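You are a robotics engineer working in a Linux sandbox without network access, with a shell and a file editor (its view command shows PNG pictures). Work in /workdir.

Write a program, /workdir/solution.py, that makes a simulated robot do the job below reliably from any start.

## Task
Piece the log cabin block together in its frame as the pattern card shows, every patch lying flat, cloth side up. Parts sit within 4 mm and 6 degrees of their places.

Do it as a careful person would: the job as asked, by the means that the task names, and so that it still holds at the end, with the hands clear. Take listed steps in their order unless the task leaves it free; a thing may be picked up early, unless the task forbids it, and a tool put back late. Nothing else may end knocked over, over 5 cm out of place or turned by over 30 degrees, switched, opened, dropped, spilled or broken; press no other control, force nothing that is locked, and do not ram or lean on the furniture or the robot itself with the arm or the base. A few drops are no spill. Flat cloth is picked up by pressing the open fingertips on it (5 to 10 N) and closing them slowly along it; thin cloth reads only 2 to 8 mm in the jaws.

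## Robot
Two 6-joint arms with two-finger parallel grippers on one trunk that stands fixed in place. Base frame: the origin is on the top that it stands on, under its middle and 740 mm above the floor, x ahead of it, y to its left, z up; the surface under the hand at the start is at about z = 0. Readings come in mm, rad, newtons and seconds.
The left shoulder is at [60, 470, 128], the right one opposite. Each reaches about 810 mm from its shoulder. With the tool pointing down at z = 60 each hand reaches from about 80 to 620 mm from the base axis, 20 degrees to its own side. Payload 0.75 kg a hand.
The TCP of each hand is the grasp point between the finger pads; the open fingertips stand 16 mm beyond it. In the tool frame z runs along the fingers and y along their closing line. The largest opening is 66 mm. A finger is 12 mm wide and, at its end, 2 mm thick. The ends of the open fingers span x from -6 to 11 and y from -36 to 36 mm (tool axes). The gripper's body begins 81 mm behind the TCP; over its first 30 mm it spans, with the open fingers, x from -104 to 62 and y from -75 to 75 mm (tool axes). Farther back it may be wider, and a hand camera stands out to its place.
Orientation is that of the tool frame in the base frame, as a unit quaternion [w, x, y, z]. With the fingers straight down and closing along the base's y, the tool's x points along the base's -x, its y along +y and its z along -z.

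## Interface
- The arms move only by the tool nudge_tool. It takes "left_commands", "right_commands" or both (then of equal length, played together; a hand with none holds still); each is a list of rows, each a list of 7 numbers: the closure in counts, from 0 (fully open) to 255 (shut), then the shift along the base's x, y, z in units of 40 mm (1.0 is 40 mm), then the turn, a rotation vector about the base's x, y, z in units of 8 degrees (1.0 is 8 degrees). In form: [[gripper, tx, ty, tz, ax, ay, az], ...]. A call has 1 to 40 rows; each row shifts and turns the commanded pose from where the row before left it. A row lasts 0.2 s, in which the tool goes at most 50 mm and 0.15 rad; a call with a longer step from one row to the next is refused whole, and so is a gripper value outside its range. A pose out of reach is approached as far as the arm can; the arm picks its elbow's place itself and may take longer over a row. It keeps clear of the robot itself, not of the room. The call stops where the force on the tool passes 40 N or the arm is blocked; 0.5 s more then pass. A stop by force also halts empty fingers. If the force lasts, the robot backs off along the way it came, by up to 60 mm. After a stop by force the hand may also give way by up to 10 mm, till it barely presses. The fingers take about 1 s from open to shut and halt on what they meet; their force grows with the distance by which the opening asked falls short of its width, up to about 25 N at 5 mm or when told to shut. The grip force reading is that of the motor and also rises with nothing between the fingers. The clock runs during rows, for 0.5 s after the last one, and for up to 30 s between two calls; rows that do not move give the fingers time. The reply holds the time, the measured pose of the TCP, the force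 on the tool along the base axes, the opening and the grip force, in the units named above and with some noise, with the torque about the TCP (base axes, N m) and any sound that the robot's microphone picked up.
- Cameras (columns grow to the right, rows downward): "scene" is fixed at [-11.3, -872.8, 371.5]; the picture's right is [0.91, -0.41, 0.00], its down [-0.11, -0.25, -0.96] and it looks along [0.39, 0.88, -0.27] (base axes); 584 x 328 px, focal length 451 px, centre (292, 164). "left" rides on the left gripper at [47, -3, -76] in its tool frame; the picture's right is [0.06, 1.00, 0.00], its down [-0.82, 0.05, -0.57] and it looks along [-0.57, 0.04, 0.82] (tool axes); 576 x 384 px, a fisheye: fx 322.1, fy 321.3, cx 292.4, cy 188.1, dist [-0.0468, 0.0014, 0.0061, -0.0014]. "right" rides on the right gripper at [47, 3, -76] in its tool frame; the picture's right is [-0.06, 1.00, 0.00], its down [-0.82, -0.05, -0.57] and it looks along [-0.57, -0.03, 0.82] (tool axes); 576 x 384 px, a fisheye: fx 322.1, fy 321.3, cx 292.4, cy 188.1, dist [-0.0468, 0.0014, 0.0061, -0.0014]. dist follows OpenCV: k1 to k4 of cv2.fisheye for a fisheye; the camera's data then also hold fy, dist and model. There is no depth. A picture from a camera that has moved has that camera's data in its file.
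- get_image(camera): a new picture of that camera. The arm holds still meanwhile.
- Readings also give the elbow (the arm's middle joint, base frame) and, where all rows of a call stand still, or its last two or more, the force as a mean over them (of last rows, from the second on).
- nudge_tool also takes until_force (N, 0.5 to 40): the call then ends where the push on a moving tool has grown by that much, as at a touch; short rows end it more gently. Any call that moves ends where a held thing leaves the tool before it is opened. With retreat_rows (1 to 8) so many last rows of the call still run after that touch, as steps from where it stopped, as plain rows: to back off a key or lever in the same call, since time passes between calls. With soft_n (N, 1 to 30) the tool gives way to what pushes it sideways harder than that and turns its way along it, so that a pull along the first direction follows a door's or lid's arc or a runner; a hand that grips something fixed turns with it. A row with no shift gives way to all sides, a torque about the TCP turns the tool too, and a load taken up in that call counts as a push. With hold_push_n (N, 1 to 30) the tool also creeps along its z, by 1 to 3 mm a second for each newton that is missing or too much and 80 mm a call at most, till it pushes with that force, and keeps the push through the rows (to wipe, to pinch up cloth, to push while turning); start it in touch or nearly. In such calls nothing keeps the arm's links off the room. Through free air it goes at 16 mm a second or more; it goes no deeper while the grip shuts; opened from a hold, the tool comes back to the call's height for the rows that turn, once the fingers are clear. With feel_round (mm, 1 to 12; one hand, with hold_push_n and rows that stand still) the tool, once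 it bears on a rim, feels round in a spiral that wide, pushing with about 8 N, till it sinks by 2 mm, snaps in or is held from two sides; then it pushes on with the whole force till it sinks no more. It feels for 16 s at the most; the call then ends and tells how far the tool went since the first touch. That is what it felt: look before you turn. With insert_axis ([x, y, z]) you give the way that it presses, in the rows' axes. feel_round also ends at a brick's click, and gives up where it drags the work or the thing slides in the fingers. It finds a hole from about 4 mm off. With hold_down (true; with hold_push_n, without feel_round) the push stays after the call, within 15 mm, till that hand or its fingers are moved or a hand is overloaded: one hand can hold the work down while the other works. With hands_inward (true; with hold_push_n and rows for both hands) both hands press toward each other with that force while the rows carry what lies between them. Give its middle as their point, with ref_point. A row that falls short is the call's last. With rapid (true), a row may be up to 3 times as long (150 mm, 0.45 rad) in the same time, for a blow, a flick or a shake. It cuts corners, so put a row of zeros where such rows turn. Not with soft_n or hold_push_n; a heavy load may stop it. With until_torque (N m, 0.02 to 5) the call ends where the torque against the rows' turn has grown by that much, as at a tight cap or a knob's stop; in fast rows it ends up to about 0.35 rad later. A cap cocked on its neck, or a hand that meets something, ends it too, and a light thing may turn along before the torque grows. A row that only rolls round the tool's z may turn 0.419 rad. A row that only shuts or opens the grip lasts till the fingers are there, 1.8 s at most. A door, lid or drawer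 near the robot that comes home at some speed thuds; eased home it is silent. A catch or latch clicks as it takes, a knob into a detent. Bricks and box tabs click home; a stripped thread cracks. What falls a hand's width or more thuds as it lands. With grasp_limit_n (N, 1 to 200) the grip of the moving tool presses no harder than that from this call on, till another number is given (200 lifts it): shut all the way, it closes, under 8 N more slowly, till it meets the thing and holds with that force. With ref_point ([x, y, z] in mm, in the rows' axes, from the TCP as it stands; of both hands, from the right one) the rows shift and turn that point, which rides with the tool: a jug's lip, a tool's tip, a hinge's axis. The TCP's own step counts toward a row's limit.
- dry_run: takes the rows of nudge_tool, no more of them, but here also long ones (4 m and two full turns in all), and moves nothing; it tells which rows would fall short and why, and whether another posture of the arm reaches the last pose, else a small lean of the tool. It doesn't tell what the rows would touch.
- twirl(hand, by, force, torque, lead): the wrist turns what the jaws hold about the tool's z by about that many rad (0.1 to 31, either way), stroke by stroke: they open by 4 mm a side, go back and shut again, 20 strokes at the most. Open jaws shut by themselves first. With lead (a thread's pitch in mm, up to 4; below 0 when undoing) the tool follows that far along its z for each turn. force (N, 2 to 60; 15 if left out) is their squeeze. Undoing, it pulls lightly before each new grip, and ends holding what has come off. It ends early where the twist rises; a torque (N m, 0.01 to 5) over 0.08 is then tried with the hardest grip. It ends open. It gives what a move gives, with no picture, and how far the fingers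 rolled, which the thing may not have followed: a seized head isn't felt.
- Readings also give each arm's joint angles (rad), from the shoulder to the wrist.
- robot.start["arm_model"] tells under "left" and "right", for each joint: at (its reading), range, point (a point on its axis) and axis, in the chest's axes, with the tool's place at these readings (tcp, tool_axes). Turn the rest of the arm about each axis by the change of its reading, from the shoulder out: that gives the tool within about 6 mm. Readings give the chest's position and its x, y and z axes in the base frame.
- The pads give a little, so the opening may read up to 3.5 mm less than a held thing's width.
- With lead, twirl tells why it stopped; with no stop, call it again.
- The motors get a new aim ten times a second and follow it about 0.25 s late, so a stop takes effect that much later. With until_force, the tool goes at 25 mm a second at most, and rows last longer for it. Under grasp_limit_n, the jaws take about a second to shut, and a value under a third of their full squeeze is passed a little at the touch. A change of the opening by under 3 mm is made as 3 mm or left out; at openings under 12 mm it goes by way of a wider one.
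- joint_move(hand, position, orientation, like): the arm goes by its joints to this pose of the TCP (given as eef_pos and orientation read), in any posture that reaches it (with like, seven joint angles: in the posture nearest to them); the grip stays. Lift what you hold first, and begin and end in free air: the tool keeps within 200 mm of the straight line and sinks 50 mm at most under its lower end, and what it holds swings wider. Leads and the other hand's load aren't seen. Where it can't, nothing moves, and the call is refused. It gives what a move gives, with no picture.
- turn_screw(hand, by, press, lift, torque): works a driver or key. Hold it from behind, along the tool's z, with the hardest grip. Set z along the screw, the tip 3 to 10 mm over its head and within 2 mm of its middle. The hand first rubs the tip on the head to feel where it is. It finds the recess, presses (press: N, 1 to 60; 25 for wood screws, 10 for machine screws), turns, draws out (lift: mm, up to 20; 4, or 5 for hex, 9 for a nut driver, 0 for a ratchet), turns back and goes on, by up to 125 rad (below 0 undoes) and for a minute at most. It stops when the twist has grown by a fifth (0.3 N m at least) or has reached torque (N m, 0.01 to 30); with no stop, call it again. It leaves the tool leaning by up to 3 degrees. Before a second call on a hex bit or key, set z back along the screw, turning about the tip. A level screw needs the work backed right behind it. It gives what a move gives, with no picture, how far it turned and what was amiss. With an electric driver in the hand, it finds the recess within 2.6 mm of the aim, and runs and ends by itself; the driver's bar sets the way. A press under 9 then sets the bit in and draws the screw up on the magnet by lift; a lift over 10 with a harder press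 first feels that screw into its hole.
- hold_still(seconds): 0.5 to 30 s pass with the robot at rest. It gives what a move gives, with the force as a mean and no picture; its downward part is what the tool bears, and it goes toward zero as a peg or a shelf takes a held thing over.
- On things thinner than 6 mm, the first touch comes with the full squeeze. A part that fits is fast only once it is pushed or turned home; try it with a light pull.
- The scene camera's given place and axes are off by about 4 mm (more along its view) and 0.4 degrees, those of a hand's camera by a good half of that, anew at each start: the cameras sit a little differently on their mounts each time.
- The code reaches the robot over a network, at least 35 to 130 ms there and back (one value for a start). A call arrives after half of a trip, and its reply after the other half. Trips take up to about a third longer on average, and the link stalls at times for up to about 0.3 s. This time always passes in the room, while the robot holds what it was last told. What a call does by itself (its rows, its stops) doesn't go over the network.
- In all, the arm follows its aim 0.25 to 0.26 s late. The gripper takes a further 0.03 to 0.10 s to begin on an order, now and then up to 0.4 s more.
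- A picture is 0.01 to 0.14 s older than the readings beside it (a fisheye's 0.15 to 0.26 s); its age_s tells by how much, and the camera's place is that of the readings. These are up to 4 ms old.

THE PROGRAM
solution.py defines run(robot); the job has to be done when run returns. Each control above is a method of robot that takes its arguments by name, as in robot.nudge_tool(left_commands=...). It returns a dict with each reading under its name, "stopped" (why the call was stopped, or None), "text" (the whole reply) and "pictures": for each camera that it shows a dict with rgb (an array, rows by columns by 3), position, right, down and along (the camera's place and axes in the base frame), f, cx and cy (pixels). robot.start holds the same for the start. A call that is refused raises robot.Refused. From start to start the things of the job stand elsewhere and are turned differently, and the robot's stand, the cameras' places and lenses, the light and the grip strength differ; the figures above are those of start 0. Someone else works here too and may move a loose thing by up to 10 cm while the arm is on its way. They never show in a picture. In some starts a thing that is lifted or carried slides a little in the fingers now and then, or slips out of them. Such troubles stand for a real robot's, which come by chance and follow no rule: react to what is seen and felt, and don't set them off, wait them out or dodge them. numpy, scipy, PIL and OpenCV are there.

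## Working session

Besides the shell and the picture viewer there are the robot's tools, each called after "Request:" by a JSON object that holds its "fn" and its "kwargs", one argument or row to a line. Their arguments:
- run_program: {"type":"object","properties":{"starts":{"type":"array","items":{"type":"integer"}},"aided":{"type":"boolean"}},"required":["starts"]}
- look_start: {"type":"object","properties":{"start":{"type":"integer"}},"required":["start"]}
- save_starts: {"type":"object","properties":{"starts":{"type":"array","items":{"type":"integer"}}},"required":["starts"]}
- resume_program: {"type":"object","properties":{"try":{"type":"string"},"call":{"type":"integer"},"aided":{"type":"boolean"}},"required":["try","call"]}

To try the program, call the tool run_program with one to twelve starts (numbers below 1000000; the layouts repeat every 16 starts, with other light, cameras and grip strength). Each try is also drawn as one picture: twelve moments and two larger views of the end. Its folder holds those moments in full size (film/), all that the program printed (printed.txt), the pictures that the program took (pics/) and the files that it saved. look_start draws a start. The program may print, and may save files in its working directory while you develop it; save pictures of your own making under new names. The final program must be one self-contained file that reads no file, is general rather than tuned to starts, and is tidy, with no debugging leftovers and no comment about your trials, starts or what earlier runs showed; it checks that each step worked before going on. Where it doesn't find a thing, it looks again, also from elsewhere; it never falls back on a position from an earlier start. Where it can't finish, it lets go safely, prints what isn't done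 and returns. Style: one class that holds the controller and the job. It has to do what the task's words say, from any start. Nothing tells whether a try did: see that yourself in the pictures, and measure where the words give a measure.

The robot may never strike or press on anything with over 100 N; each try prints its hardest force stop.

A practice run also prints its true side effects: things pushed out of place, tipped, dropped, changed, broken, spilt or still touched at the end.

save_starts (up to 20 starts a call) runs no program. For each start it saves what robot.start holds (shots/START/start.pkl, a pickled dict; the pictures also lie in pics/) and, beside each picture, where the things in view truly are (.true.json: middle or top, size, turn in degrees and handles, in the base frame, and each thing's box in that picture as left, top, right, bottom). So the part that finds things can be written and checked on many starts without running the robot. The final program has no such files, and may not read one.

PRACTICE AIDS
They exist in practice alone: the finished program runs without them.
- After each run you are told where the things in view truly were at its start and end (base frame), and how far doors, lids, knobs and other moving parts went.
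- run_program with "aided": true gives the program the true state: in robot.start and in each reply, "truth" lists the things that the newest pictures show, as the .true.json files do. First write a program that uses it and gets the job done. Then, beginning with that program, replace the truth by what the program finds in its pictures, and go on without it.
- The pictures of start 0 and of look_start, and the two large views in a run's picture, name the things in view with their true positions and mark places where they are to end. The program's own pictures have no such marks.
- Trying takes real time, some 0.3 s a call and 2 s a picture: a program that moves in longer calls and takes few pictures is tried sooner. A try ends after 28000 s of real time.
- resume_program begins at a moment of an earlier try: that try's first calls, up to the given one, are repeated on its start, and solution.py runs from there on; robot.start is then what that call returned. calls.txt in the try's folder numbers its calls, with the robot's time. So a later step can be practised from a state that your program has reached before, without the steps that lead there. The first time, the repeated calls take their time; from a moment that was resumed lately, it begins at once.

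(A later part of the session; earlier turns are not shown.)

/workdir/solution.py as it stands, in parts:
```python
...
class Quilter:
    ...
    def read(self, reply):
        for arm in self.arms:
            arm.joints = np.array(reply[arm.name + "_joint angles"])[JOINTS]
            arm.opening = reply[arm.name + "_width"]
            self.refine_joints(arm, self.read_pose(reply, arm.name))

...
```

```bash
cd /workdir/src; cat d_find.py
```

```text
    # ----------------------------------------------------------------- finding

    def overhead(self, view, height):
        """The picture laid out on a level plane: its places, their colours and which are in sight."""
        camera = self.camera(view)
        grid = GRAIN * (np.indices((SPAN, SPAN))[::-1].transpose(1, 2, 0) - (SPAN - 1) / 2)
        places = np.dstack([camera[0][:2] + grid, np.full((SPAN, SPAN), height)])
        pixels = project(view.lens, camera, places)
        seen = sample(view.hidden, pixels, borderValue=1) == 0
        seen &= np.linalg.norm(grid, axis=-1) < min(1.4 * (camera[0][2] - height), GRAIN * SPAN / 2)
        return places, sample(cv2.GaussianBlur(view.image, (0, 0), 0.7), pixels), seen

    def sight_frame(self, view):
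        """How well a square of dark bars stands out in a picture, and its pose."""
        places, colours, seen = self.overhead(view, THICK)
        beside, middle = round((OUTER - INNER) / GRAIN) + 3, round((OUTER + INNER) / 2 / GRAIN)
        sightings = []
        for yaw in np.radians(range(-45, 45, 3)):
            light, score = turned(log_colour(colours).mean(-1), yaw), 0
            for across in np.eye(2, dtype=int):
                ridge = np.minimum(moved_by(light, *beside * across), moved_by(light, *-beside * across)) - light
                ridge = np.clip(ridge / 0.4, 0, 1) * turned(seen, yaw)
                bars = np.sqrt(np.abs(cv2.blur(ridge, tuple(np.where(across, 3, 2 * middle).tolist()))))
                score = score + (moved_by(bars, *middle * across) + moved_by(bars, *-middle * across)) / 4
            place = turned(places, yaw).reshape(-1, 3)[score.argmax()]
            sightings.append((score.max(), (place * [1.0, 1, 0], about_z(yaw))))
        return min(sightings, key=lambda sighting: -sighting[0])

    def on_bracket(self, places):
        near, far = np.sort(np.abs(carry(invert(self.frame.pose), places)[:, :2])).T
        return (near > BRACKET[0]) & (far > OUTER) & (far < BRACKET[1])

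    def taken(self, view, places, colours):
        """From 0 to 1: how surely these places show a known thing, or have no room for a patch."""
        origin, boxes = self.camera(view)[0], self.boxes()
        due = render(origin, places - origin, boxes)
        standing = np.array([box.body is not None and box.pose[0][2] > FLOOR / 2 for box in boxes])[due.first]
        known = standing * (1 - unlikeness(colours, due.colours * view.table))
        foot = np.min([np.hypot(*(places - arm.shoulder)[:, :2].T) for arm in self.arms], axis=0) < FOOT
        no_room = (due.distance < 1 + 12 / (origin[2] - places[:, 2])) | foot | (np.abs(places[:, 1]) > TABLE_REACH)
        return np.max([no_room, 0.5 * known, 0.3 * self.on_bracket(places)], axis=0)

    def sight_patches(self, view, patches, height, bias=None):
        """For each patch, how unlike its top the likeliest place at this height is, and the pose."""
        places, colours, seen = self.overhead(view, height - BEVEL[2])
        seen = cv2.erode(seen.astype(np.uint8), cv2.getStructuringElement(cv2.MORPH_ELLIPSE, (11, 11))) > 0
        flanks = [round((patch.half - patch.bevel)[1] / GRAIN) for patch in patches]
        wrong = np.zeros((len(patches), SPAN, SPAN), np.float32)
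        if seen.any():
            taken = self.taken(view, places[seen], cv2.blur(colours, (6, 6))[seen])
            for i, (patch, flank) in enumerate(zip(patches, flanks)):
                inner = cv2.blur(colours, (2 * flank - 4,) * 2)[seen]
                wrong[i, seen] = 2 * np.maximum(unlikeness(inner, patch.colours[5] * view.table), taken)
            wrong[:, seen] += bias(places[seen]) if bias else 0
        best = [(np.inf, None)] * len(patches)
        for yaw in np.radians(range(0, 180, 4)):
            image, visible, steps = turned(colours, yaw), turned(seen, yaw) > 0.99, []
            for band, across in (((9, 1), (0, 1)), ((1, 7), (1, 0))):
                mean = log_colour(cv2.blur(image, band))
                step = moved_by(mean, *across) - moved_by(mean, *np.negative(across))
                steps.append(np.sqrt(np.einsum("ijc,ijc->ij", step, step)))
            for i, (patch, flank) in enumerate(zip(patches, flanks)):
                due = float(np.clip(0.5 * np.linalg.norm(np.log(patch.colours[5])), 0.06, 0.12))
                side, end = (cv2.exp(step / -due) for step in steps)
                cells = turned(wrong[i], yaw) + 0.6 * (moved_by(side, 0, flank) + moved_by(side, 0, -flank))
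                cells[~visible] = 1.5
                middles = range(5 - 5 * patch.cells, 5 * patch.cells, 10)
                cost = sum(moved_by(cells, middle) for middle in middles) / patch.cells
                for middle, outward in ((middles[0], -5), (middles[-1], 5)):
                    cost += moved_by(np.where(visible, 0.5 * moved_by(end, outward), 0.4), middle)
                if cost.min() < best[i][0]:
                    x, y, _ = turned(places, yaw).reshape(-1, 3)[cost.argmin()]
                    best[i] = cost.min(), lying(patch, x, y, yaw, max(0, height - 2 * patch.half[2]))
        return best

    def sight_card(self, view, feet):
        """Among cards standing at these places (x, y, yaw), the one most like a log cabin block."""
        camera, image = self.camera(view), cv2.blur(view.image, (7, 7))
        across = np.add.outer(range(-3, 4), (-0.33, 0.33)).ravel()
        cells = np.array(list(itertools.product(across, across, (0,))))
        points = cells * DRAWING_CELL + np.r_[DRAWING_AT, 0]
        cards = [compose((np.array([x, y, 0]), about_z(yaw) @ about_y(-CARD_SLOPE)), (CARD_HALF * [1, 0, 0], np.eye(3)))
                 for x, y, yaw in feet]
        pixels = project(view.lens, camera, np.array([carry(card, points) for card in cards]))
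        hidden = sample(view.hidden, pixels, borderValue=1) > 0
        costs = np.array([np.where(hidden, 0.6, sample(unlikeness(image, patch.cloth * view.table), pixels))
                          for patch in self.patches])
        best = SimpleNamespace(cost=np.inf)
        for quarter, sense in itertools.product(range(4), (-1, 1)):
            slots = log_cabin(quarter, sense)
            covers = [(np.abs((cells * PITCH - [x, y, 0]) @ about_z(yaw)) < patch.half).all(1)
                      for (x, y, yaw), patch in zip(slots, self.patches)]
            fits = costs @ np.array(covers, np.float32).T
            twins = [np.flatnonzero([patch.cells == length for patch in self.patches]) for length in range(1, 8)]
            choices = [np.array([fits[order, :, twin].sum(0) for order in (twin, twin[::-1])]) for twin in twins]
            total = sum(choice.min(0) for choice in choices) / len(cells)
            i = total.argmin()
            if total[i] < best.cost:
                order = np.concatenate([twin[::1 - 2 * choice[:, i].argmin()] for twin, choice in zip(twins, choices)])
                best = SimpleNamespace(cost=total[i], foot=feet[i], card=cards[i], hidden=hidden[i].mean(),
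                                       slots=[slots[k] for k in order])
        return best

    def find_frame(self, arm):
        for heading, (x, y) in itertools.product((-1.0, 0.7), ((350, 0), (350, 140), (350, -140), (220, 0))):
            score, pose = self.sight_frame(self.snap(self.face([arm], np.array([x, y, 0]), 380, heading, 0.3)))
            if score > 0.55:
                return self.put(self.frame, pose, (40, 40, 0.1, 0.001, 0.001, 0.2))
        raise Trouble("the frame is not found")

    def calibrate(self, arm):
        """Learn the arm's errors from views all round the frame; returns the table's colour in its camera."""
        side, is_first = np.sign(arm.shoulder[1]), self.frame.pose is None
        for start in (-1.0, -0.3, -1.7, 1.2):
            arm.errors = AS_READ.copy()
            self.doubt[arm.index] = self.doubt[:, arm.index] = 0
            self.doubt[arm.index, arm.index] = np.diag(ARM_DOUBT ** 2)
            if is_first:
                self.find_frame(arm)
            view = self.snap(self.face([arm], self.frame.pose[0], 380, side * start, 0.3))
            if self.find_fingertips(view):
                guess = twist_to(self.frame.pose, self.sight_frame(view)[1])
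                guess[5] = wrap(guess[5], np.pi / 2)
                fits = [self.match(view, guess + [x, y, 0, 0, 0, 0]) for x in (0, -14, 14) for y in (0, -14, 14)]
                best = max(fits, key=lambda fit: fit.share)
                if best.share > 0.6:
                    self.keep(best)
                    fits = [self.look(self.face([arm], self.frame.pose[0], 300, side * heading, slant), share=0.65)
                            for heading, slant in ((0.7, 0.3), (-2.6, 0.4), (2.1, 0.0))]
                    if fits.count(None) < 2:
                        return view.table
        raise Trouble(f"the {arm.name} camera's pictures do not fit the frame")

    def read_card(self, arm, table):
        """Find the pattern card behind the frame, and read each patch's slot from its drawing."""
        def best_card(point, feet):
            view = self.snap(self.face([arm], point, 430, 0, 0.9))
            view.table = table
            foot = self.sight_card(view, feet).foot
            near = itertools.product(range(-12, 13, 3), range(-12, 13, 3), np.radians(range(-6, 7, 2)))
            return self.sight_card(view, foot + np.array(list(near)))

        for ahead, aside in itertools.product((300, 220), (0, 150, -150)):
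            x, y, _ = self.frame.pose[0] + [ahead, aside, 0]
            feet = list(itertools.product(np.arange(x - 220, x + 60, 12), np.arange(y - 220, y + 220, 12),
                                          np.radians(range(-24, 25, 8))))
            best = best_card(np.array([x, y + DRAWING_AT[1], 100]), feet)
            if best.cost < 0.55 and best.hidden > 0.03:
                best = best_card(carry(best.card, np.r_[DRAWING_AT, 0]), feet)
            if best.cost < 0.35 and best.hidden < 0.2:
                self.card = best.card
                for patch, slot in zip(self.patches, best.slots):
                    patch.slot = slot
                return
        raise Trouble("the pattern card is not found")

    @staticmethod
    def freedom(patch):
        """How a patch that has fallen or been pushed may be off, in its own axes."""
        return np.array([3, 3, 4, 0.2, 5 / patch.half[0], min(0.15, 3 / patch.half[0])])

    def scan(self, point):
        """Look at a point; take up the patches that show plainly, and note the others' likely places."""
        missing = [patch for patch in reversed(self.patches) if patch.pose is None]
        if not missing:
            return
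        view = self.snap(self.face(self.arms, point, 380))
        for patch, (cost, pose) in zip(missing, self.sight_patches(view, missing, THICK)):
            patch.hints.append(SimpleNamespace(cost=cost, place=pose[0]))
            if cost < 0.3 and self.heights(pose[0][None], patch)[0] < THICK / 2:
                self.put(patch, pose, 3 * RESTING)
        fit = self.match(view)
        mistaken = [patch for patch in missing if patch.pose is not None and not self.confirms(fit, patch)]
        for patch in mistaken:
            patch.pose = None
        self.keep(self.match(view) if mistaken else fit)

    def guesses(self, view, patch, point, ruled_out=()):
        """For each way up, the likeliest first: how unlike the patch the best place near a point is, and the pose."""
        def bias(places):
            cost = np.hypot(*(places - point)[:, :2].T) / 500
            for pose in ruled_out:
                cost += (np.abs(carry(invert(pose), places))[:, :2] < (patch.half[0] + 5, 12)).all(1)
            return cost

        def afloat(form, pose):
            under = self.heights(carry(pose, np.outer(np.linspace(-1, 1, 15), form.half * [1, 0, 0])), patch, pose[0][2])
            return abs(pose[0][2] - form.half[2] - max(under[7], (under[:7].max() + under[8:].max()) / 2))

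        forms = [SimpleNamespace(cells=patch.cells, **shape(patch, up)) for up in ("cloth", "side", "wood")]
        sightings = [self.sight_patches(view, forms, base + THICK, bias) for base in (0, FLOOR, 17, FLOOR + THICK)]
        guesses = [min((SimpleNamespace(cost=cost + 0.04 * max(0, afloat(form, pose) - 3), up=form.up, pose=pose)
                        for cost, pose in options), key=by_cost) for form, *options in zip(forms, *sightings)]
        return sorted(guesses, key=by_cost)

    def evidence(self, view, patch):
        """For each face of a patch in sight, how much better its pixels are explained with the patch than without."""
        camera, boxes = self.camera(view), self.boxes()
        ends = project(view.lens, camera, carry(patch.pose, corners(patch.half)))
        pixels = np.argwhere(view.hidden[::2, ::2] == 0)[:, ::-1] * 2.0
        pixels = pixels[((pixels > ends.min(0)) & (pixels < ends.max(0))).all(1)]
        if not len(pixels):
            return []
        directions, seen = rays(view.lens, camera, pixels), sample(view.image, pixels)
        there, gone = (render(camera[0], directions, scene)
                       for scene in (boxes, [box for box in boxes if box.body is not patch]))
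        gain = unlikeness(seen, gone.colours * view.table) - unlikeness(seen, there.colours * view.table)
        faces = [gain[(there.distance < gone.distance) & (there.face == face)] for face in range(6)]
        return [(face.mean(), min(len(face) / 40, 1)) for face in faces if len(face)]

    def try_out(self, patch, guess, views):
        """Fit a guess to several views, and add to its cost what speaks against it there."""
        vars(patch).update(shape(patch, guess.up))
        self.put(patch, guess.pose, self.freedom(patch))
        shares = []
        for view in views:
            fit = self.match(view)
            patch.pose = shifted(patch.pose, fit.change[patch.index])
            self.doubt[patch.index, patch.index] = fit.doubt[patch.index, patch.index]
            shares += [share for share in fit.support.get(patch.name, []) if share is not None]
        bottom = carry(patch.pose, np.array(list(itertools.product(np.linspace(-1, 1, 9), (-1, 0, 1), (-1,))))
                       * (patch.half - [4, 4, 0]))
        gaps = bottom[:, 2] - self.heights(bottom, patch, patch.pose[0][2])
        belied = np.mean([self.print_belies(view, patch) for view in views])
        ev = np.array([(0, 0.5)] + [face for view in views for face in self.evidence(view, patch)])
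        guess = SimpleNamespace(c0=guess.cost, up=guess.up, pose=patch.pose, shares=shares, gaps=gaps, gap=gaps.min(), belied=belied, ev=ev)
        guess.cost = 1 - sum(shares) / max(len(shares), 6)
        patch.pose = None
        return guess

    def identify(self, patch, point, veer, limit):
        """Look at a place from three sides, and take up the guess that these views bear out best."""
        views = [self.snap(self.face(self.arms, point, 220 + patch.half[0], veer + step, 0.35))
                 for step in (-2.1, 0, 2.1)]
        trials = [self.try_out(patch, SimpleNamespace(cost=0.5, up="cloth", pose=self.slot_pose(patch)), views)]
        for view in views:
            guesses = self.guesses(view, patch, point)
            guesses += self.guesses(view, patch, point, [guesses[0].pose])
            trials += [self.try_out(patch, guess, views) for guess in guesses if guess.cost < 1.4]
            views = views[1:] + views[:1]
        best = min(trials, key=by_cost)
        if best.cost < limit:
            vars(patch).update(shape(patch, best.up))
            self.put(patch, spun(best.pose, np.pi * (best.pose[1][:, 0] @ patch.roll_axis < 0)), 0)
            with reported():
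                self.measure(patch)
        return patch.pose is not None

    def find(self, patch):
        """Search for a patch where it was or seemed to be, then all over the table; then again, less strictly."""
        hints = sorted(patch.hints, key=by_cost)[:2]
        for veer, limit in ((0.0, 0.5), (1.0, 0.65)):
            for hint in hints:
                if self.identify(patch, hint.place, veer, limit):
                    return
            for station in STATIONS:
                view = self.snap(self.face(self.arms, station, 380, 2 * veer or None))
                guess = self.guesses(view, patch, station)[0]
                if guess.cost < 2 * limit and self.identify(patch, guess.pose[0], veer, limit):
                    return
        patch.hints, patch.tries = hints, patch.tries + 8
        raise Trouble(f"the {patch.name} patch is not found")

    def flat_pose(self, patch):
        """The patch's pose if it lies flat on what is under its middle, else None."""
        position, axes = patch.pose
        flat = lying(patch, *position[:2], yaw_of(axes), self.heights(position[None], patch, position[2])[0])
        lifts = (carry(patch.pose, corners(patch.half)) - carry(flat, corners(patch.half)))[:, 2]
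        return flat if lifts.min() > -8 and lifts.max() < 4.5 else None

    @staticmethod
    def rim_of(patch):
        """Points round a patch's top, with a margin."""
        rim = np.array(list(itertools.product(np.linspace(-1, 1, 5), (-1, 1), (1,))))
        return carry(patch.pose, rim * (patch.half + [6, 6, 0]))

    def measure(self, patch):
        """Look at a patch from where the hand is and from other sides, to learn how it lies."""
        self.loosen(patch, self.freedom(patch))
        self.look(self.active, patch)
        heading, found = heading_of(self.tool(self.active)), 0
        for step in (2.3, -2.3, 0):
            arm = self.face(self.arms, self.rim_of(patch), 150 + 1.3 * patch.half[0], heading + step, 0.45)
            if self.look(arm, patch):
                flat, found = self.flat_pose(patch), found + 1
                if flat is not None:
                    rows = np.arange(len(self.doubt))[patch.index][2:5]
                    gain = self.doubt[:, rows] @ np.linalg.inv(self.doubt[np.ix_(rows, rows)]
                                                               + np.diag(RESTING[2:5] ** 2))
                    self.keep(SimpleNamespace(change=gain @ twist_to(patch.pose, flat)[2:5],
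                                              doubt=self.doubt - gain @ self.doubt[rows]))
                if flat is not None or found == 2:
                    patch.unsure = False
                    return
        self.lose(patch, "is not where it should be")
```

```bash
cd /workdir/src; cat e_job.py f_main.py
```

```text
    # ---------------------------------------------------------------- planning

    def heights(self, points, without, level=np.inf):
        """The height of whatever lies at these places, but for one patch and what lies above its level."""
        above = np.r_[points[:, :2].mean(0), 1e5]
        directions = np.c_[points[:, :2], np.full(len(points), THICK)] - above
        directions /= np.linalg.norm(directions, axis=1, keepdims=True)
        boxes = [box for box in self.boxes() if box.body is not without and box.pose[0][2] < level + 5]
        heights = above[2] + directions[:, 2] * cast(above, directions, boxes)[2]
        return heights + BEVEL[2] * (heights > FLOOR + 2)

    def finger_room(self, pose, opening, patch):
        """How far the hand, from shut on a patch to this opening, keeps above everything else."""
        section = [(y, TIP[2]) for y in np.linspace(patch.half[1] + 0.5, opening / 2 + 3, 6)]
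        section += [(opening / 2 + 3 + up / 2, TIP[2] - up) for up in (8, 16, 32)]
        points = [(x, y, z) for x in (-5, 0, 4, 8, 13) for y, z in section]
        points += [(x, opening / 2 + 30, -52) for x in (-28, 0, 28)]
        points = carry(pose, np.vstack([points, np.multiply(points, (1, -1, 1)), HAND_BODY]))
        return (points[:, 2] - self.heights(points, patch)).min()

    @staticmethod
    def holds(patch):
        """Ways to hold a patch: their cost, the opening and the tool's pose in the patch's axes."""
        alongs = [along for along in (0, -12, 12, -24, 24) if abs(along) < patch.half[0] - 12]
        grips = ((0, 19, GRIP_DEPTH), (1.5, 8, GRIP_DEPTH), (4, 8, GRIP_DEPTH - 3))
        for lean, along, (cost, play, depth) in itertools.product(np.radians(range(-25, 26, 5)), alongs, grips):
            axes = tool_axes(0, lean)
            tip = np.array([along, 0, patch.half[2] - depth + 2 * abs(np.sin(lean))])
            yield SimpleNamespace(cost=cost + (lean / 0.26) ** 2 + (along / 15) ** 2,
                                  opening=2 * patch.half[1] + play, pose=(tip - axes @ TIP, axes))

    def effort(self, arm, patch, pose, hold, opening=None):
        """The strain of holding a patch so at a pose; with an opening, the fingers need room for it."""
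        tool = compose(pose, hold.pose)
        strain = self.strain(arm, tool, 6)
        return np.inf if strain < np.inf and opening and self.finger_room(tool, opening, patch) < 1 else strain

    def stance(self, arm, patch, pose, hold, taking):
        """The least effort among a patch's look-alike turns at a pose, and that turn."""
        spins = np.arange(0, 2 * np.pi - 0.1, np.pi / 2 if patch.half[0] == patch.half[1] else np.pi)
        return min((self.effort(arm, patch, spun(pose, spin), hold, taking and hold.opening), spin) for spin in spins)

    def cheapest(self, arm, patch, start, goals):
        """For each goal, the arm's cheapest way to move the patch there from the start."""
        takes = [(hold, *self.stance(arm, patch, start, hold, start is patch.pose)) for hold in self.holds(patch)]
        takes.sort(key=lambda take: take[0].cost + take[1])
        for goal in goals:
            best = SimpleNamespace(cost=np.inf)
            for hold, strain, spin in takes:
                if hold.cost + strain >= best.cost or np.linalg.norm(goal[0] - arm.shoulder) > 700:
                    break
                end_strain, end_spin = self.stance(arm, patch, goal, hold, False)
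                if hold.cost + strain + end_strain < best.cost:
                    best = SimpleNamespace(cost=hold.cost + strain + end_strain, arm=arm, hold=hold, spin=spin,
                                           goal=spun(goal, end_spin), finish=self.lay)
            yield best

    def surroundings(self, patch, pose):
        """The heights under a patch at this pose and round it, as far as the fingers need room."""
        reach = patch.half[:2] + [9, 17]
        points = carry(pose, np.array(list(itertools.product(
            np.linspace(-reach[0], reach[0], 4 + 2 * patch.cells), np.linspace(-reach[1], reach[1], 5), (0,)))))
        return np.maximum(self.heights(points, patch), FLOOR * self.on_bracket(points))

    def free_spots(self, patch, xs, ys, yaws):
        """The poses among these at which the patch can be put down, on the table or the frame's floor."""
        for x, y, yaw in itertools.product(xs, ys, np.radians(yaws)):
            pose = lying(patch, x, y, yaw)
            heights = self.surroundings(patch, pose)
            if np.ptp(heights) < 1 and heights.max() < FLOOR + 1:
                yield raised(pose, heights.mean())

    def shared_spots(self, patch):
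        """Free spots between the two arms."""
        xs = self.frame.pose[0][0] + np.arange(-200, 161, 20)
        return list(self.free_spots(patch, xs, range(-140, 141, 20), (0, 60, 90, 120)))

    def slot_pose(self, patch):
        return compose(self.frame.pose, lying(patch, *patch.slot, FLOOR))

    def plan(self, patch):
        """A patch's next move: to its slot, or first to where the other arm can take it; or None."""
        slot = self.slot_pose(patch)
        moves = [next(self.cheapest(arm, patch, patch.pose, [slot])) for arm in self.arms]
        if min(move.cost for move in moves) > 3:
            spots = self.shared_spots(patch)
            onward = np.min([[move.cost for move in self.cheapest(arm, patch, slot, spots)]
                             for arm in self.arms], axis=0)
            for arm in self.arms:
                for move, rest in zip(self.cheapest(arm, patch, patch.pose, spots), onward):
                    move.cost, move.finish = move.cost + rest + 3, self.set_down
                    moves.append(move)
        best = min(moves, key=by_cost)
        return best if best.cost < np.inf else None

    @staticmethod
    def drawn_back(tilted, distance):
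        return tilted[0] + distance * tilted[1][:, 2] * [1, 1, 0] / np.sin(ROLL), tilted[1]

    def plan_roll(self, patch):
        """The move that stands a patch on an edge, its side at +y turning to the top; or None."""
        tilt = turn([ROLL, 0, 0])
        edge = (np.array([0, 0, np.abs(tilt[2]) @ patch.half - patch.half[2]]), tilt)
        best = SimpleNamespace(cost=np.inf)
        for arm in self.arms:
            ys = arm.shoulder[1] * np.linspace(0.4, 1.2, 7)
            goals = [compose(spot, edge) for spot in self.free_spots(patch, range(250, 501, 50), ys, range(0, 360, 30))]
            for spin in (0, np.pi):
                take, hold = min(((hold.cost + self.effort(arm, patch, spun(patch.pose, spin), hold, hold.opening), hold)
                                  for hold in self.holds(patch)), key=lambda take: take[0])
                for goal in goals:
                    cost = take + np.linalg.norm(goal[0] - patch.pose[0]) / 300
                    if cost < best.cost:
                        cost += max(self.effort(arm, patch, spun(pose, spin), hold, 2 * patch.half[1] + 2)
                                    for pose in (goal, self.drawn_back(goal, 24)))
                    if cost < best.cost:
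                        best = SimpleNamespace(cost=cost, arm=arm, hold=hold, spin=spin, goal=spun(goal, spin),
                                               finish=self.roll_over)
        return best if best.cost < np.inf else None

    def in_frame(self, pose):
        return compose(invert(self.frame.pose), pose)

    @staticmethod
    def outward(patch):
        """The step by which a patch is to lie outside its slot, to leave room in the middle."""
        place, half = np.array(patch.slot[:2]), np.abs(about_z(patch.slot[2]) @ patch.half)[:2]
        rounds = np.round(np.abs(place) / PITCH).astype(int)
        return np.sign(place) * np.take(OUTWARD, rounds) * (half < PITCH / 2)

    def way_in(self, patch, axes):
        """Where a patch goes down between its neighbours, and where it is then to lie."""
        place = np.array(patch.slot[:2])
        half = np.abs(about_z(patch.slot[2]) @ patch.half)[:2]
        low, high = half - INNER, INNER - half
        for other in self.patches:
            if other is not patch and other.pose is not None:
                points = carry(self.in_frame(other.pose), corners(other.half))[:, :2]
                first, last = points.min(0), points.max(0)
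                for axis, across in ((0, 1), (1, 0)):
                    if max(first[across] - place[across], place[across] - last[across]) < half[across] - 6:
                        if first[axis] + last[axis] < 2 * place[axis]:
                            low[axis] = max(low[axis], last[axis] + half[axis])
                        else:
                            high[axis] = min(high[axis], first[axis] - half[axis])
        home = place + self.outward(patch)
        yaw = np.pi / 2 * round((yaw_of(axes) - yaw_of(self.frame.pose[1])) / (np.pi / 2))
        poses = []
        for gap, stray in ((4.0, 4.0), (0.5, 2.2)):
            gap = np.minimum(gap, (high - low) / 2)
            x, y = np.clip(np.clip(home, low + gap, high - gap), place - stray, place + stray)
            poses.append(compose(self.frame.pose, lying(patch, x, y, yaw, FLOOR)))
        return poses

    def misplacement(self, patch):
        """How far a patch is shifted (in the frame's axes) and turned from its slot."""
        position, axes = self.in_frame(patch.pose)
        period = np.pi / 2 if patch.cells == 1 else np.pi
        return position[:2] - patch.slot[:2], abs(wrap(yaw_of(axes) - patch.slot[2], period))

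    def seated(self, patch):
        """Whether a patch is known to lie flat in its slot."""
        if patch.pose is None or patch.unsure or patch.holder or patch.up != "cloth":
            return False
        (shift, angle), flat = self.misplacement(patch), self.flat_pose(patch)
        return flat is not None and flat[0][2] < THICK + 1 and np.hypot(*shift) < 3.3 and angle < np.radians(4.5)

    def leaves_room(self, patch):
        """Whether a seated patch lies far enough out for those that are still to come inside it."""
        (shift, angle), outward = self.misplacement(patch), self.outward(patch)
        wanted = np.hypot(*outward)
        lack = wanted - shift @ outward / wanted + angle * patch.half[0] if wanted else 0
        return lack < 1.7 or patch.cells == 1 or patch.drags > 1 or any(
            self.seated(other) for other in self.patches if other.cells < patch.cells)

    # ---------------------------------------------------------------- handling

    def pick(self, patch, move):
        """Look at a patch closely, bring the fingers down round it and take it."""
        arm = move.arm

        def grip_pose(above):
            return compose(spun(patch.pose, move.spin), raised(move.hold.pose, above))

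        def check(doubt):
            self.loosen(patch, doubt * RESTING)
            if not self.look(arm, patch):
                self.lose(patch, "is not where it was")

        self.face([arm], patch.pose[0], 160 + patch.half[0], heading_of(grip_pose(0)), 0.5)
        check(2.0)
        arm.grip = self.closure(move.hold.opening)
        self.travel(arm, self.within_reach(arm, grip_pose(GRIP_DEPTH + 20)))
        check(0.7)
        margin = min(3, move.hold.opening / 2 - patch.half[1] - 2)
        self.settle(arm, grip_pose(GRIP_DEPTH + 6), 0.7 * margin, 3, tries=3)
        patch.unsure = True
        self.land(arm, grip_pose(0), 1.5)
        self.set_opening(arm, 0)
        opening = arm.opening
        if abs(opening - 2 * patch.half[1] + 1.5) > 4:
            self.set_opening(arm, max(opening + 6, move.hold.opening))
            self.lose(patch, f"measures {opening} mm between the fingers")
        position, axes = compose(invert(self.tool(arm)), spun(patch.pose, move.spin))
        position[1] = 0
        self.put(patch, (position, about_y(np.arctan2(-axes[2, 0], axes[0, 0]))), (1, 0.6, 0.5, 0.02, 0.02, 0.015))
        patch.holder, arm.load = arm, patch

    def watch(self, patch, doubt):
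        """Measure how a patch sits in the fingers; it may have slid."""
        view, fits = self.snap(patch.holder), []
        for wider in (doubt, 4, 9):
            self.loosen(patch, wider * HELD)
            fits.append(self.match(view))
            if self.confirms(fits[-1], patch):
                return self.keep(fits[-1])
        if not self.confirms(fits[0], patch, ends=False):
            raise Trouble(f"the {patch.name} patch is not seen in the fingers")
        return self.keep(fits[0])

    @staticmethod
    def holding(patch, pose, lift):
        """The tool's pose that has the held patch so high over a pose."""
        return compose(raised(pose, lift), invert(patch.pose))

    def bring_over(self, patch, pose):
        lift = CARRY_HEIGHT - carry(pose, corners(patch.half))[:, 2].min()
        self.travel(patch.holder, self.within_reach(patch.holder, self.holding(patch, pose, lift)))

    def let_go(self, patch):
        """Open the fingers a little and draw them up."""
        arm, (position, axes) = patch.holder, self.pose_of(patch)
        patch.holder = arm.load = None
        self.put(patch, lying(patch, *position[:2], yaw_of(axes), self.heights(position[None], patch)[0]), RESTING)
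        self.set_opening(arm, 2 * patch.half[1] + 7)
        self.glide(arm, raised(self.tool(arm), 14))
        arm.grip = 0
        self.rise(arm)

    def set_down(self, patch, pose):
        """Put the held patch down at a free spot."""
        self.bring_over(patch, pose)
        self.settle(patch.holder, self.holding(patch, pose, 12), 3, 3, tries=2)
        self.settle(patch.holder, self.holding(patch, pose, 1.5), 3, 1.5, tries=2)
        self.let_go(patch)

    def roll_over(self, patch, pose):
        """Stand the held patch on its edge; as the hand draws back, the upper finger pushes it over."""
        arm = patch.holder
        self.bring_over(patch, pose)
        self.watch(patch, 2.0)
        self.settle(arm, self.holding(patch, pose, 8), 3, 2, tries=3)
        self.land(arm, self.holding(patch, pose, 0), 3)
        steps = [self.holding(patch, self.drawn_back(pose, distance), -3) for distance in (0, 11, 24)]
        self.glide(arm, steps[0], learn=False)
        patch.roll_axis = np.cross([0, 0, 1], pose[1][:, 2])
        self.forget(patch, self.drawn_back(pose, 10)[0])
        self.set_opening(arm, 2 * patch.half[1] + 3)
        for step in steps[1:]:
            self.glide(arm, step, learn=False)
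        self.rise(arm)

    def lay(self, patch, goal):
        """Let the held patch into its slot: a long one with one end first, up to the wall there."""
        arm, slide = patch.holder, 2.5 * (patch.cells > 2)
        entry, rest = self.way_in(patch, goal[1])

        def tipped(end, along, lift, rise=0.0):
            pivot, axes = patch.half * [end, 0, -1], about_y(end * rise / (2 * patch.half[0]))
            return self.holding(patch, compose(entry, (pivot - axes @ pivot + [end * along, 0, 0], axes)), lift)

        end = min((1, -1), key=lambda end: self.strain(arm, tipped(end, 0, 0, THICK), 0))
        self.bring_over(patch, entry)
        for doubt, margin in ((2.0, 1.5), (0.8, 0.7)):
            self.watch(patch, doubt)
            entry, rest = self.way_in(patch, goal[1])
            self.settle(arm, tipped(end, -slide, THICK + 4), margin, 2, tries=5)
        lift = max(1.2, 1.5 - self.finger_room(self.holding(patch, rest, 0), WIDTH + 7, patch))
        if slide:
            for along, rise in ((-slide, THICK + 3 - lift), (slide, THICK + 3 - lift), (slide, 0)):
                self.glide(arm, tipped(end, along, lift, rise), learn=False)
        else:
            self.settle(arm, tipped(end, 0, lift), 2.5, 2, tries=2)
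        self.settle(arm, self.holding(patch, rest, lift), 0.7, 1.2, tries=4)
        self.let_go(patch)
        for other in self.patches:
            if self.seated(other):
                self.loosen(other, 0.5 * RESTING / [1, 1, 5, 1, 1, other.cells])

    def drag(self, patch, point, shift):
        """Press the shut fingertips on a patch's top and draw it along; it follows by about half."""
        def pressing(axes, step):
            return point - np.r_[shift / 2, 0] + step - axes @ TIP, axes

        options = [(self.strain(arm, pressing(axes, 0), 6) + (lean / 0.26) ** 2 + (arm is not self.active)
                    + 0.2 * abs(wrap(yaw - heading_of(self.tool(arm)), 2 * np.pi)), arm, axes)
                   for arm in self.arms for yaw in np.radians(range(0, 360, 30))
                   for lean in np.radians(range(-20, 21, 10)) for axes in [tool_axes(yaw, lean)]]
        cost, arm, axes = min(options, key=lambda option: option[0])
        if cost == np.inf:
            raise Trouble(f"no hand reaches the {patch.name} patch")
        self.take_turn(arm)
        self.travel(arm, self.within_reach(arm, pressing(axes, [0, 0, 35])))
        self.look(arm)
        self.set_opening(arm, 0)
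        patch.unsure, patch.drags = True, patch.drags + 1
        self.land(arm, pressing(axes, [0, 0, 5]), 1.5)
        for step in ([0, 0, -4], np.r_[2 * shift, -4]):
            self.glide(arm, pressing(axes, step), learn=False)
        patch.pose = shifted(patch.pose, np.r_[0.8 * shift, 0, 0, 0, 0])
        self.glide(arm, raised(self.tool(arm), 12), learn=False)
        arm.grip = 0
        self.rise(arm)

    def ease_in(self, patch):
        """Draw a patch that lies a little off, or is caught on an edge, into its slot."""
        points = np.outer((0, -0.7, 0.7), [patch.half[0] - 13, 0, 0]) + [0, 0, THICK / 2]
        tops = carry(patch.pose, points)
        shifts = (carry(self.way_in(patch, patch.pose[1])[1], points) - tops)[:, :2]
        if self.flat_pose(patch) is None:
            downhill = patch.pose[1][:2, 2]
            return self.drag(patch, tops[0], shifts[0] + 2.5 * downhill / np.hypot(*downhill))
        worst = np.argmax(np.hypot(*shifts.T) + [1, 0, 0])
        self.drag(patch, tops[worst], shifts[worst])

    def ease_out(self, patch):
        """Draw a patch that the fingers cannot get round toward free room."""
        def crowding(shift):
            pose = shifted(patch.pose, np.r_[1.5 * shift, 0, 0, 0, 0])
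            far = min(np.linalg.norm(pose[0] - arm.shoulder * [1, 0.7, 0] - [260, 0, 0]) for arm in self.arms)
            return self.surroundings(patch, pose).sum() + far

        shift = min((about_z(angle)[:2, 0] * 12 for angle in np.radians(range(0, 360, 30))), key=crowding)
        self.drag(patch, carry(patch.pose, patch.half * [0, 0, 1]), shift)

    # ----------------------------------------------------------------- the job

    def put_aside(self, patch):
        """Put a held patch down at a free spot, or failing that where it is."""
        arm, hold = patch.holder, SimpleNamespace(pose=invert(patch.pose))
        spots = [(*self.stance(arm, patch, spot, hold, False), spot) for spot in self.shared_spots(patch)]
        strain, spin, spot = min(spots, key=lambda option: option[0], default=(np.inf, 0, None))
        if strain < np.inf:
            with reported():
                self.set_down(patch, spun(spot, spin))
        if patch.holder:
            position, axes = self.pose_of(patch)
            base = self.surroundings(patch, (position, axes)).max()
            self.set_down(patch, lying(patch, *position[:2], yaw_of(axes), base))

    def free_hands(self):
        """After a trouble: put down what is still held, and lift the fingers clear."""
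        for arm in self.arms:
            if arm.load:
                self.put_aside(arm.load)
            self.rise(arm)

    def advance(self, patch):
        """Take the next step that brings a patch nearer to lying in its slot."""
        if patch.pose is None:
            self.find(patch)
        elif not patch.unsure:
            shift, angle = self.misplacement(patch)
            near = np.hypot(*shift) < 10 and angle < 0.2 and patch.pose[0][2] < FLOOR + THICK + 5
            if patch.up != "cloth":
                near, move = False, self.plan_roll(patch)
            else:
                move = None if near and (self.flat_pose(patch) or patch.tries % 2) else self.plan(patch)
            if move is None:
                (self.ease_in if near else self.ease_out)(patch)
            else:
                self.pick(patch, move)
                move.finish(patch, move.goal)
        if patch.unsure and patch.pose is not None:
            self.measure(patch)

    def sew(self):
        """Work till no patch is left: first on one that is lost or lies on others, else on the outermost."""
        while True:
            todo = [patch for patch in reversed(self.patches)
                    if patch.tries < 24 and not (self.seated(patch) and self.leaves_room(patch))]
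            if not todo:
                return
            patch = max(todo, key=lambda patch: np.inf if patch.pose is None else max(self.pose_of(patch)[0][2], 22))
            patch.tries += 1
            with reported():
                self.free_hands()
                self.advance(patch)

    def inspect(self):
        """Look the block over from two sides; a patch that shows in neither view is in doubt."""
        laid, fits = [patch for patch in self.patches if self.seated(patch)], []
        for patch in laid:
            self.loosen(patch, RESTING)
        for heading in (0.8, -0.8):
            fits.append(self.look(self.face(self.arms, self.frame.pose[0] + [0, 0, THICK], 300, heading, 0.3)))
        for patch in laid:
            patch.unsure = not any(fit and self.confirms(fit, patch) for fit in fits)
        return all(self.seated(patch) for patch in laid)

    def run(self):
        left, right = self.arms
        with reported():
            self.read_card(left, self.calibrate(left))
            self.calibrate(right)
            for station in STATIONS:
                with reported():
                    self.scan(station)
            for patch in reversed(self.patches):
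                if patch.pose is None:
                    with reported():
                        self.find(patch)
            for _ in range(3):
                self.sew()
                if self.inspect():
                    break
        for step in (self.free_hands, self.free_hands, lambda: self.park(left), lambda: self.park(right)):
            with reported():
                step()
        undone = [patch.name for patch in self.patches if not self.seated(patch)]
        print("Not in place: " + ", ".join(undone) if undone else "The block is pieced together.")
```

```bash
cd /workdir/src; cat x_dev1.py x_run2.py x_run6.py build.sh; cat ../dev/y6.py; cat ../dev/key.sh
```

```text
# ---- development harness
import pickle, copy, traceback, builtins
np.set_printoptions(suppress=True, linewidth=200, precision=2)
ORDER = "red cream yellow green teal pink white blue purple orange beige brown black".split()
LOG = open('say.txt', 'w')


def print(*a):
    builtins.print(*a)
    builtins.print('PRINT', *a, file=LOG, flush=True)


class Spy:
    def __init__(self, robot):
        self.r, self.start, self.truth, self.t, self.n = robot, robot.start, {}, 0, 0
        self.note(robot.start)
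        self.Refused = robot.Refused

    def note(self, reply):
        if 'truth' in reply:
            self.truth.update({t['name'].split()[0]: t for t in reply['truth']})
        self.t = reply.get('t', self.t)
        if reply.get('stopped'):
            builtins.print('STOP', reply['stopped'], file=LOG)
        self.reply = reply if 'left_contact_force' in reply else getattr(self, 'reply', None)
        return reply

    def __getattr__(self, name):
        if name == 'reply':
            raise AttributeError
        def call(**kw):
            self.n += 1
            return self.note(getattr(self.r, name)(**kw))
        return call


def sup(fit):
    return ' '.join(k[:3] + ':' + ''.join('-' if s is None else str(min(9, int(s * 10))) for s in v) for k, v in sorted(fit.support.items()))


class Dev(Quilter):
    def __init__(self, robot):
        super().__init__(Spy(robot))
        self.record, self.idents = [], []

    def say(self, *a):
        builtins.print('[%.0f #%d]' % (self.robot.t, self.robot.n), *a, file=LOG, flush=True)

    def snap(self, arm):
        view = super().snap(arm)
        state = copy.deepcopy({k: v for k, v in self.__dict__.items() if k in ('arms', 'frame', 'patches', 'doubt', 'card', 'active')}, {id(x): None for a in self.arms for x in (a.lens, a.blind)})
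        picture = dict(view.lens); picture['rgb'] = cv2.imencode('.png', picture['rgb'])[1]
        self.record.append(dict(n=self.robot.n, arm=arm.name, picture=picture, state=state, truth=dict(self.robot.truth)))
        return view

    def match(self, view, frame_seen=None):
        fit = super().match(view, frame_seen)
        d = twist_to(self.camera(view), camera_pose(view.arm, view.joints, view.arm.errors + fit.change[view.arm.index]))
        if not self.hush: self.say('match', view.arm.name[0], 'dcam', d[:3].round(1), (d[3:] * 1e3).round(0), 'sh%.0f' % (100 * fit.share), sup(fit))
        return fit

    def keep(self, fit):
        super().keep(fit)
        self.record[-1]['after'] = dict(errors=[a.errors.copy() for a in self.arms], poses={b.name: b.pose for b in [self.frame, *self.patches]})
        return fit

    def compare(self, what, patch):
        t = self.robot.truth.get(patch.name)
        if patch.pose is None:
            return self.say(what, patch.name, 'unknown', t)
        pose = self.pose_of(patch)
        n = pose[1][:, 2]
        text = patch.up + ' est %s yaw %.1f tilt %.1f' % (pose[0].round(1), np.degrees(yaw_of(pose[1])), np.degrees(np.arccos(n[2])))
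        if patch.holder:
            text += ' held %s' % patch.pose[0].round(1)
        elif patch.slot is not None and np.hypot(*self.misplacement(patch)[0]) < 30:
            text += ' off %s' % self.misplacement(patch)[0].round(1)
        if t:
            text += ' | true %s %s tilt %s err %s' % (t['centre'], t['yaw'], t['tilt'], (pose[0] - t['centre']).round(1))
        self.say(what, patch.name, text)

    def watch(self, patch, doubt):
        super().watch(patch, doubt)
        self.compare('WATCH', patch)

    def measure(self, patch):
        try:
            super().measure(patch)
        finally:
            self.compare('MEASURED', patch)

    def find(self, patch):
        super().find(patch)
        self.compare('FOUND', patch)

    def guesses(self, view, patch, *a):
        self.quiet = True
        g = super().guesses(view, patch, *a)
        self.quiet = False
        self.say('  guesses', patch.name, ' '.join('%s %.2f%s' % (x.up, x.cost, x.pose[0].round()) for x in g))
        return g

    quiet = False

    def try_out(self, patch, guess, views):
        self.hush, c = True, guess.cost
        g = super().try_out(patch, guess, views)
        self.hush = False
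        t = self.robot.truth.get(patch.name)
        self.say('  trial', 'T' if t and np.linalg.norm(g.pose[0] - t['centre']) < 12 else ' ', '%-5s %.2f -> %.2f' % (g.up, c, g.cost), g.pose[0].round(), 'tilt %.0f' % np.degrees(np.arccos(g.pose[1][2, 2])), ''.join(str(min(9, int(s * 10))) for s in g.shares), 'gap %.0f bel %.1f' % (g.gap, g.belied))
        return g

    def identify(self, patch, point, veer, limit):
        self.say('IDENTIFY', patch.name, point.round(), veer)
        self.idents.append((self.robot.n, patch.name, point))
        return super().identify(patch, point, veer, limit)

    hush = False

    def print_belies(self, view, patch):
        b = super().print_belies(view, patch)
        return b

    def plan_roll(self, patch):
        t = time.process_time()
        move = super().plan_roll(patch)
        self.say('==== ROLL', patch.name, patch.up, move and (move.arm.name, round(move.cost, 1), move.goal[0].round(), np.degrees(yaw_of(move.goal[1])).round()), '%.1fs' % (time.process_time() - t))
        return move

    def sight_patches(self, view, patches, height, *a):
        best = super().sight_patches(view, patches, height, *a)
        if not self.quiet: self.say('  sight', height, ' '.join('%s %.2f%s' % (p.name[:3], c, pose[0][:2].round()) for p, (c, pose) in zip(patches, best) if c < 1.55))
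        return best

    def sight_card(self, view, feet):
        b = super().sight_card(view, feet)
        self.say('  card %.2f hidden %.2f' % (b.cost, b.hidden), np.round(b.foot, 2), all(np.allclose(s, dict(zip(ORDER, log_cabin(3, 1)))[p.name]) for s, p in zip(b.slots, self.patches)))
        return b

    def plan(self, patch):
        t = time.process_time()
        move = super().plan(patch)
        if move:
            self.say('====', patch.name, move.arm.name, 'cost %.1f' % move.cost, move.finish.__name__, 'lean %.0f' % np.degrees(np.arcsin(move.hold.pose[1][0, 2])), move.hold.pose[0], move.hold.opening, move.goal[0].round(), '%.1fs' % (time.process_time() - t))
        else:
            self.say('====', patch.name, 'no plan')
        return move

    def drag(self, patch, point, shift):
        self.say('DRAG', patch.name, point, shift)
        super().drag(patch, point, shift)

    def settle(self, arm, pose, level=0.6, height=1.2, tries=6, learn=True):
        self.trace = []
        try:
            ok = super().settle(arm, pose, level, height, tries, learn)
            self.say('  settle', ok, ' '.join(self.trace))
        finally:
            self.trace = None
        return ok

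    trace = None

    def glide(self, arm, pose, learn=True):
        super().glide(arm, pose, learn)
        d = twist_to(pose, self.tool(arm))
        if self.trace is not None:
            self.trace.append('(%.1f %.1f %.1f|%.0f)' % (*d[:3], 1e3 * d[5]))
        elif not learn:
            self.say('  glide', d[:3].round(1), (1e3 * d[3:]).round(), self.robot.reply.get(arm.name + '_contact_force'))

    def travel(self, arm, goal):
        super().travel(arm, goal)
        d = twist_to(tool_pose(arm, goal, arm.errors), self.tool(arm))
        self.say('  travel', arm.name[0], self.tool(arm)[0].round(0), 'err', d[:3].round(1), (d[3:] * 1e3).round(0))

    def save(self):
        pickle.dump(self.record, open('log.pkl', 'wb'))
        pickle.dump(self.idents, open('idents.pkl', 'wb'))
        for p in self.patches:
            self.compare('END', p)


def run(robot):
    q = Dev(robot)
    try:
        q.run()
    except Exception:
        print(traceback.format_exc())
    finally:
        q.save()


class Drop(Dev):
    """lets patches fall on the way, to practise the recovery"""
    armed = None

    def __init__(self, robot):
        super().__init__(robot)
        self.rng = np.random.default_rng(int(abs(robot.start['left_eef_pos'][0] * 1000 + robot.start['left_contact_force'][0] * 100)))
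        self.dropped = set()

    def lay(self, patch, goal):
        if patch.name not in self.dropped and self.rng.random() < 0.5 and self.robot.t < 1800:
            self.dropped.add(patch.name)
            arm = patch.holder
            here = self.pose_of(patch)
            f = min(1, self.rng.uniform(0.4, 1.1))
            t = twist_to(here, goal) * f
            pose = shifted(here, t)
            roll = self.rng.uniform(-0.7, 0.7) * (self.rng.random() < 0.4)
            pose = pose[0], pose[1] @ turn([roll, self.rng.uniform(-0.15, 0.15), 0])
            if self.strain(arm, self.holding(patch, pose, 40), 10) < np.inf:
                self.bring_over(patch, pose)
                self.say('DROP', patch.name, self.pose_of(patch)[0].round(), 'roll %.0f' % np.degrees(roll))
                place = self.pose_of(patch)[0]
                self.forget(patch, place)
                self.set_opening(arm, 50)
                raise Trouble('dropped ' + patch.name)
        super().lay(patch, goal)


def run(robot):
    q = Drop(robot)
    try:
        q.run()
    except Exception:
        print(traceback.format_exc())
    finally:
        q.save()
#!/bin/sh
cd /workdir/src; cat a_head.py b_arm.py c_see.py d_find.py e_job.py f_main.py "$@" > ../solution.py
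"""all recorded identify calls -> trials with features"""
import os; os.environ['OMP_NUM_THREADS']='1'; os.environ['OPENBLAS_NUM_THREADS']='1'
from y3 import *
from types import SimpleNamespace as NS
import multiprocessing as mp, re
cv2.setNumThreads(1)
def cases(run):
    out=[]; r='%03d_start%s'%(int(run.split('.')[0]),run.split('.')[1]); seen=set()
    for n,name,point in pickle.load(open(f'/workdir/runs/{r}/idents.pkl','rb')):
        es=[e for e in load(run) if e['n']>n][:3]
        t=es[-1]['truth'][name]; key=(name,tuple(np.round(np.array(t['centre'])/8)),tuple(np.round(point/60)))
        if key in seen or sum(k[:2]==key[:2] for k in seen)>=4: continue
        seen.add(key); out.append((run,name,[e['n'] for e in es],point))
    return out
def work(c):
    run,name,ns,point=c; q,vs,es=views_of(run,ns); p=q.P[name]; p.pose=None; t=es[-1]['truth'][name]
    off=q.frame.pose[0]-np.r_[es[-1]['truth']['block']['centre'][:2],0]; true=np.array(t['centre'])+off
    T=[q.try_out(p,NS(cost=.5,up='cloth',pose=q.slot_pose(p)),vs)]; done=[]
    for v in list(vs):
        G=q.guesses(v,p,point); G+=q.guesses(v,p,point,[G[0].pose])
        for g in G:
            if g.cost>1.4 or any(g.up==d.up and np.allclose(g.pose[0],d.pose[0],atol=4) and abs(S.wrap(S.yaw_of(g.pose[1])-S.yaw_of(d.pose[1]),np.pi))<.05 for d in done): continue
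            done.append(g)
            for spin,roll in ([(0,0),(np.pi,0),(0,-.7),(np.pi,-.7),(0,.7),(np.pi,.7)] if g.up=='side' else [(0,0)]):
                top=np.array([0,0,13.5 if roll else 0]); R=g.pose[1]@S.about_z(spin)@S.turn([roll,0,0])
                x=q.try_out(p,NS(cost=g.cost,up=g.up,pose=(g.pose[0]+top-R@top,R)),vs); x.roll=roll; T.append(x)
        vs=vs[1:]+vs[:1]
    return c,true,t,[vars(x) for x in T]
if __name__=='__main__':
    C=[c for r in sys.argv[2:] for c in cases(r)]; C.append(('16.1','beige',[173,176,178],np.array([440.,-100,20]))); C.append(('16.6','yellow',[74,77,80],np.array([500.,260,20])));  C.append(('16.6','beige',[109,112,115],np.array([350.,180,20]))); print(len(C),flush=True)
    with mp.Pool(os.cpu_count()) as P: R=P.map(work,C,1)
    pickle.dump(R,open(sys.argv[1],'wb'))
#!/bin/sh
# key lines of a log: key.sh 017_start2 [from-call [to-call]]
python3 - "$@" <<'P'
import sys,re
a=sys.argv[1:]; lo=int(a[1]) if len(a)>1 else 0; hi=int(a[2]) if len(a)>2 else 1e9
n=0; trials=[]; last=None; rep=0
for l in open(f'/workdir/runs/{a[0]}/say.txt'):
    l=l.rstrip(); m=re.match(r'\[\d+ #(\d+)\]',l)
    if m: n=int(m.group(1))
    if not lo<=n<=hi: continue
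    if '  trial' in l: trials.append((float(l.split('-> ')[1].split()[0]),l)); continue
    if re.search(r'  travel|  settle|  glide| match |  guesses|  sight|BELIED|WATCH|FOUND|  card| END ',l): continue
    if trials:
        trials.sort(); print(trials[0][1].split('] ',1)[1]); other=[t for t in trials if t[1].split('trial')[1][:9]!=trials[0][1].split('trial')[1][:9]]
        if other: print(other[0][1].split('] ',1)[1])
        trials=[]
    l=re.sub(r"np.float64|array|'name': '[a-z ]*', |'size': \[[^\]]*\], |, 'foot.*| err \[.*",'',l); l=re.sub(r'\.0\b','',l); l=re.sub(r'(?<=\d)\.(?=[ \]])','',l); l=re.sub(' +',' ',l)[:150]
    if l==last or l.startswith('STOP') and False: rep+=1; continue
    last=l; print(l)
P
```

```bash
cd /workdir/src; ./build.sh x_dev1.py x_run2.py; python3 -c "import ast;ast.parse(open('/workdir/solution.py').read())"
```

```text
(no output)
```

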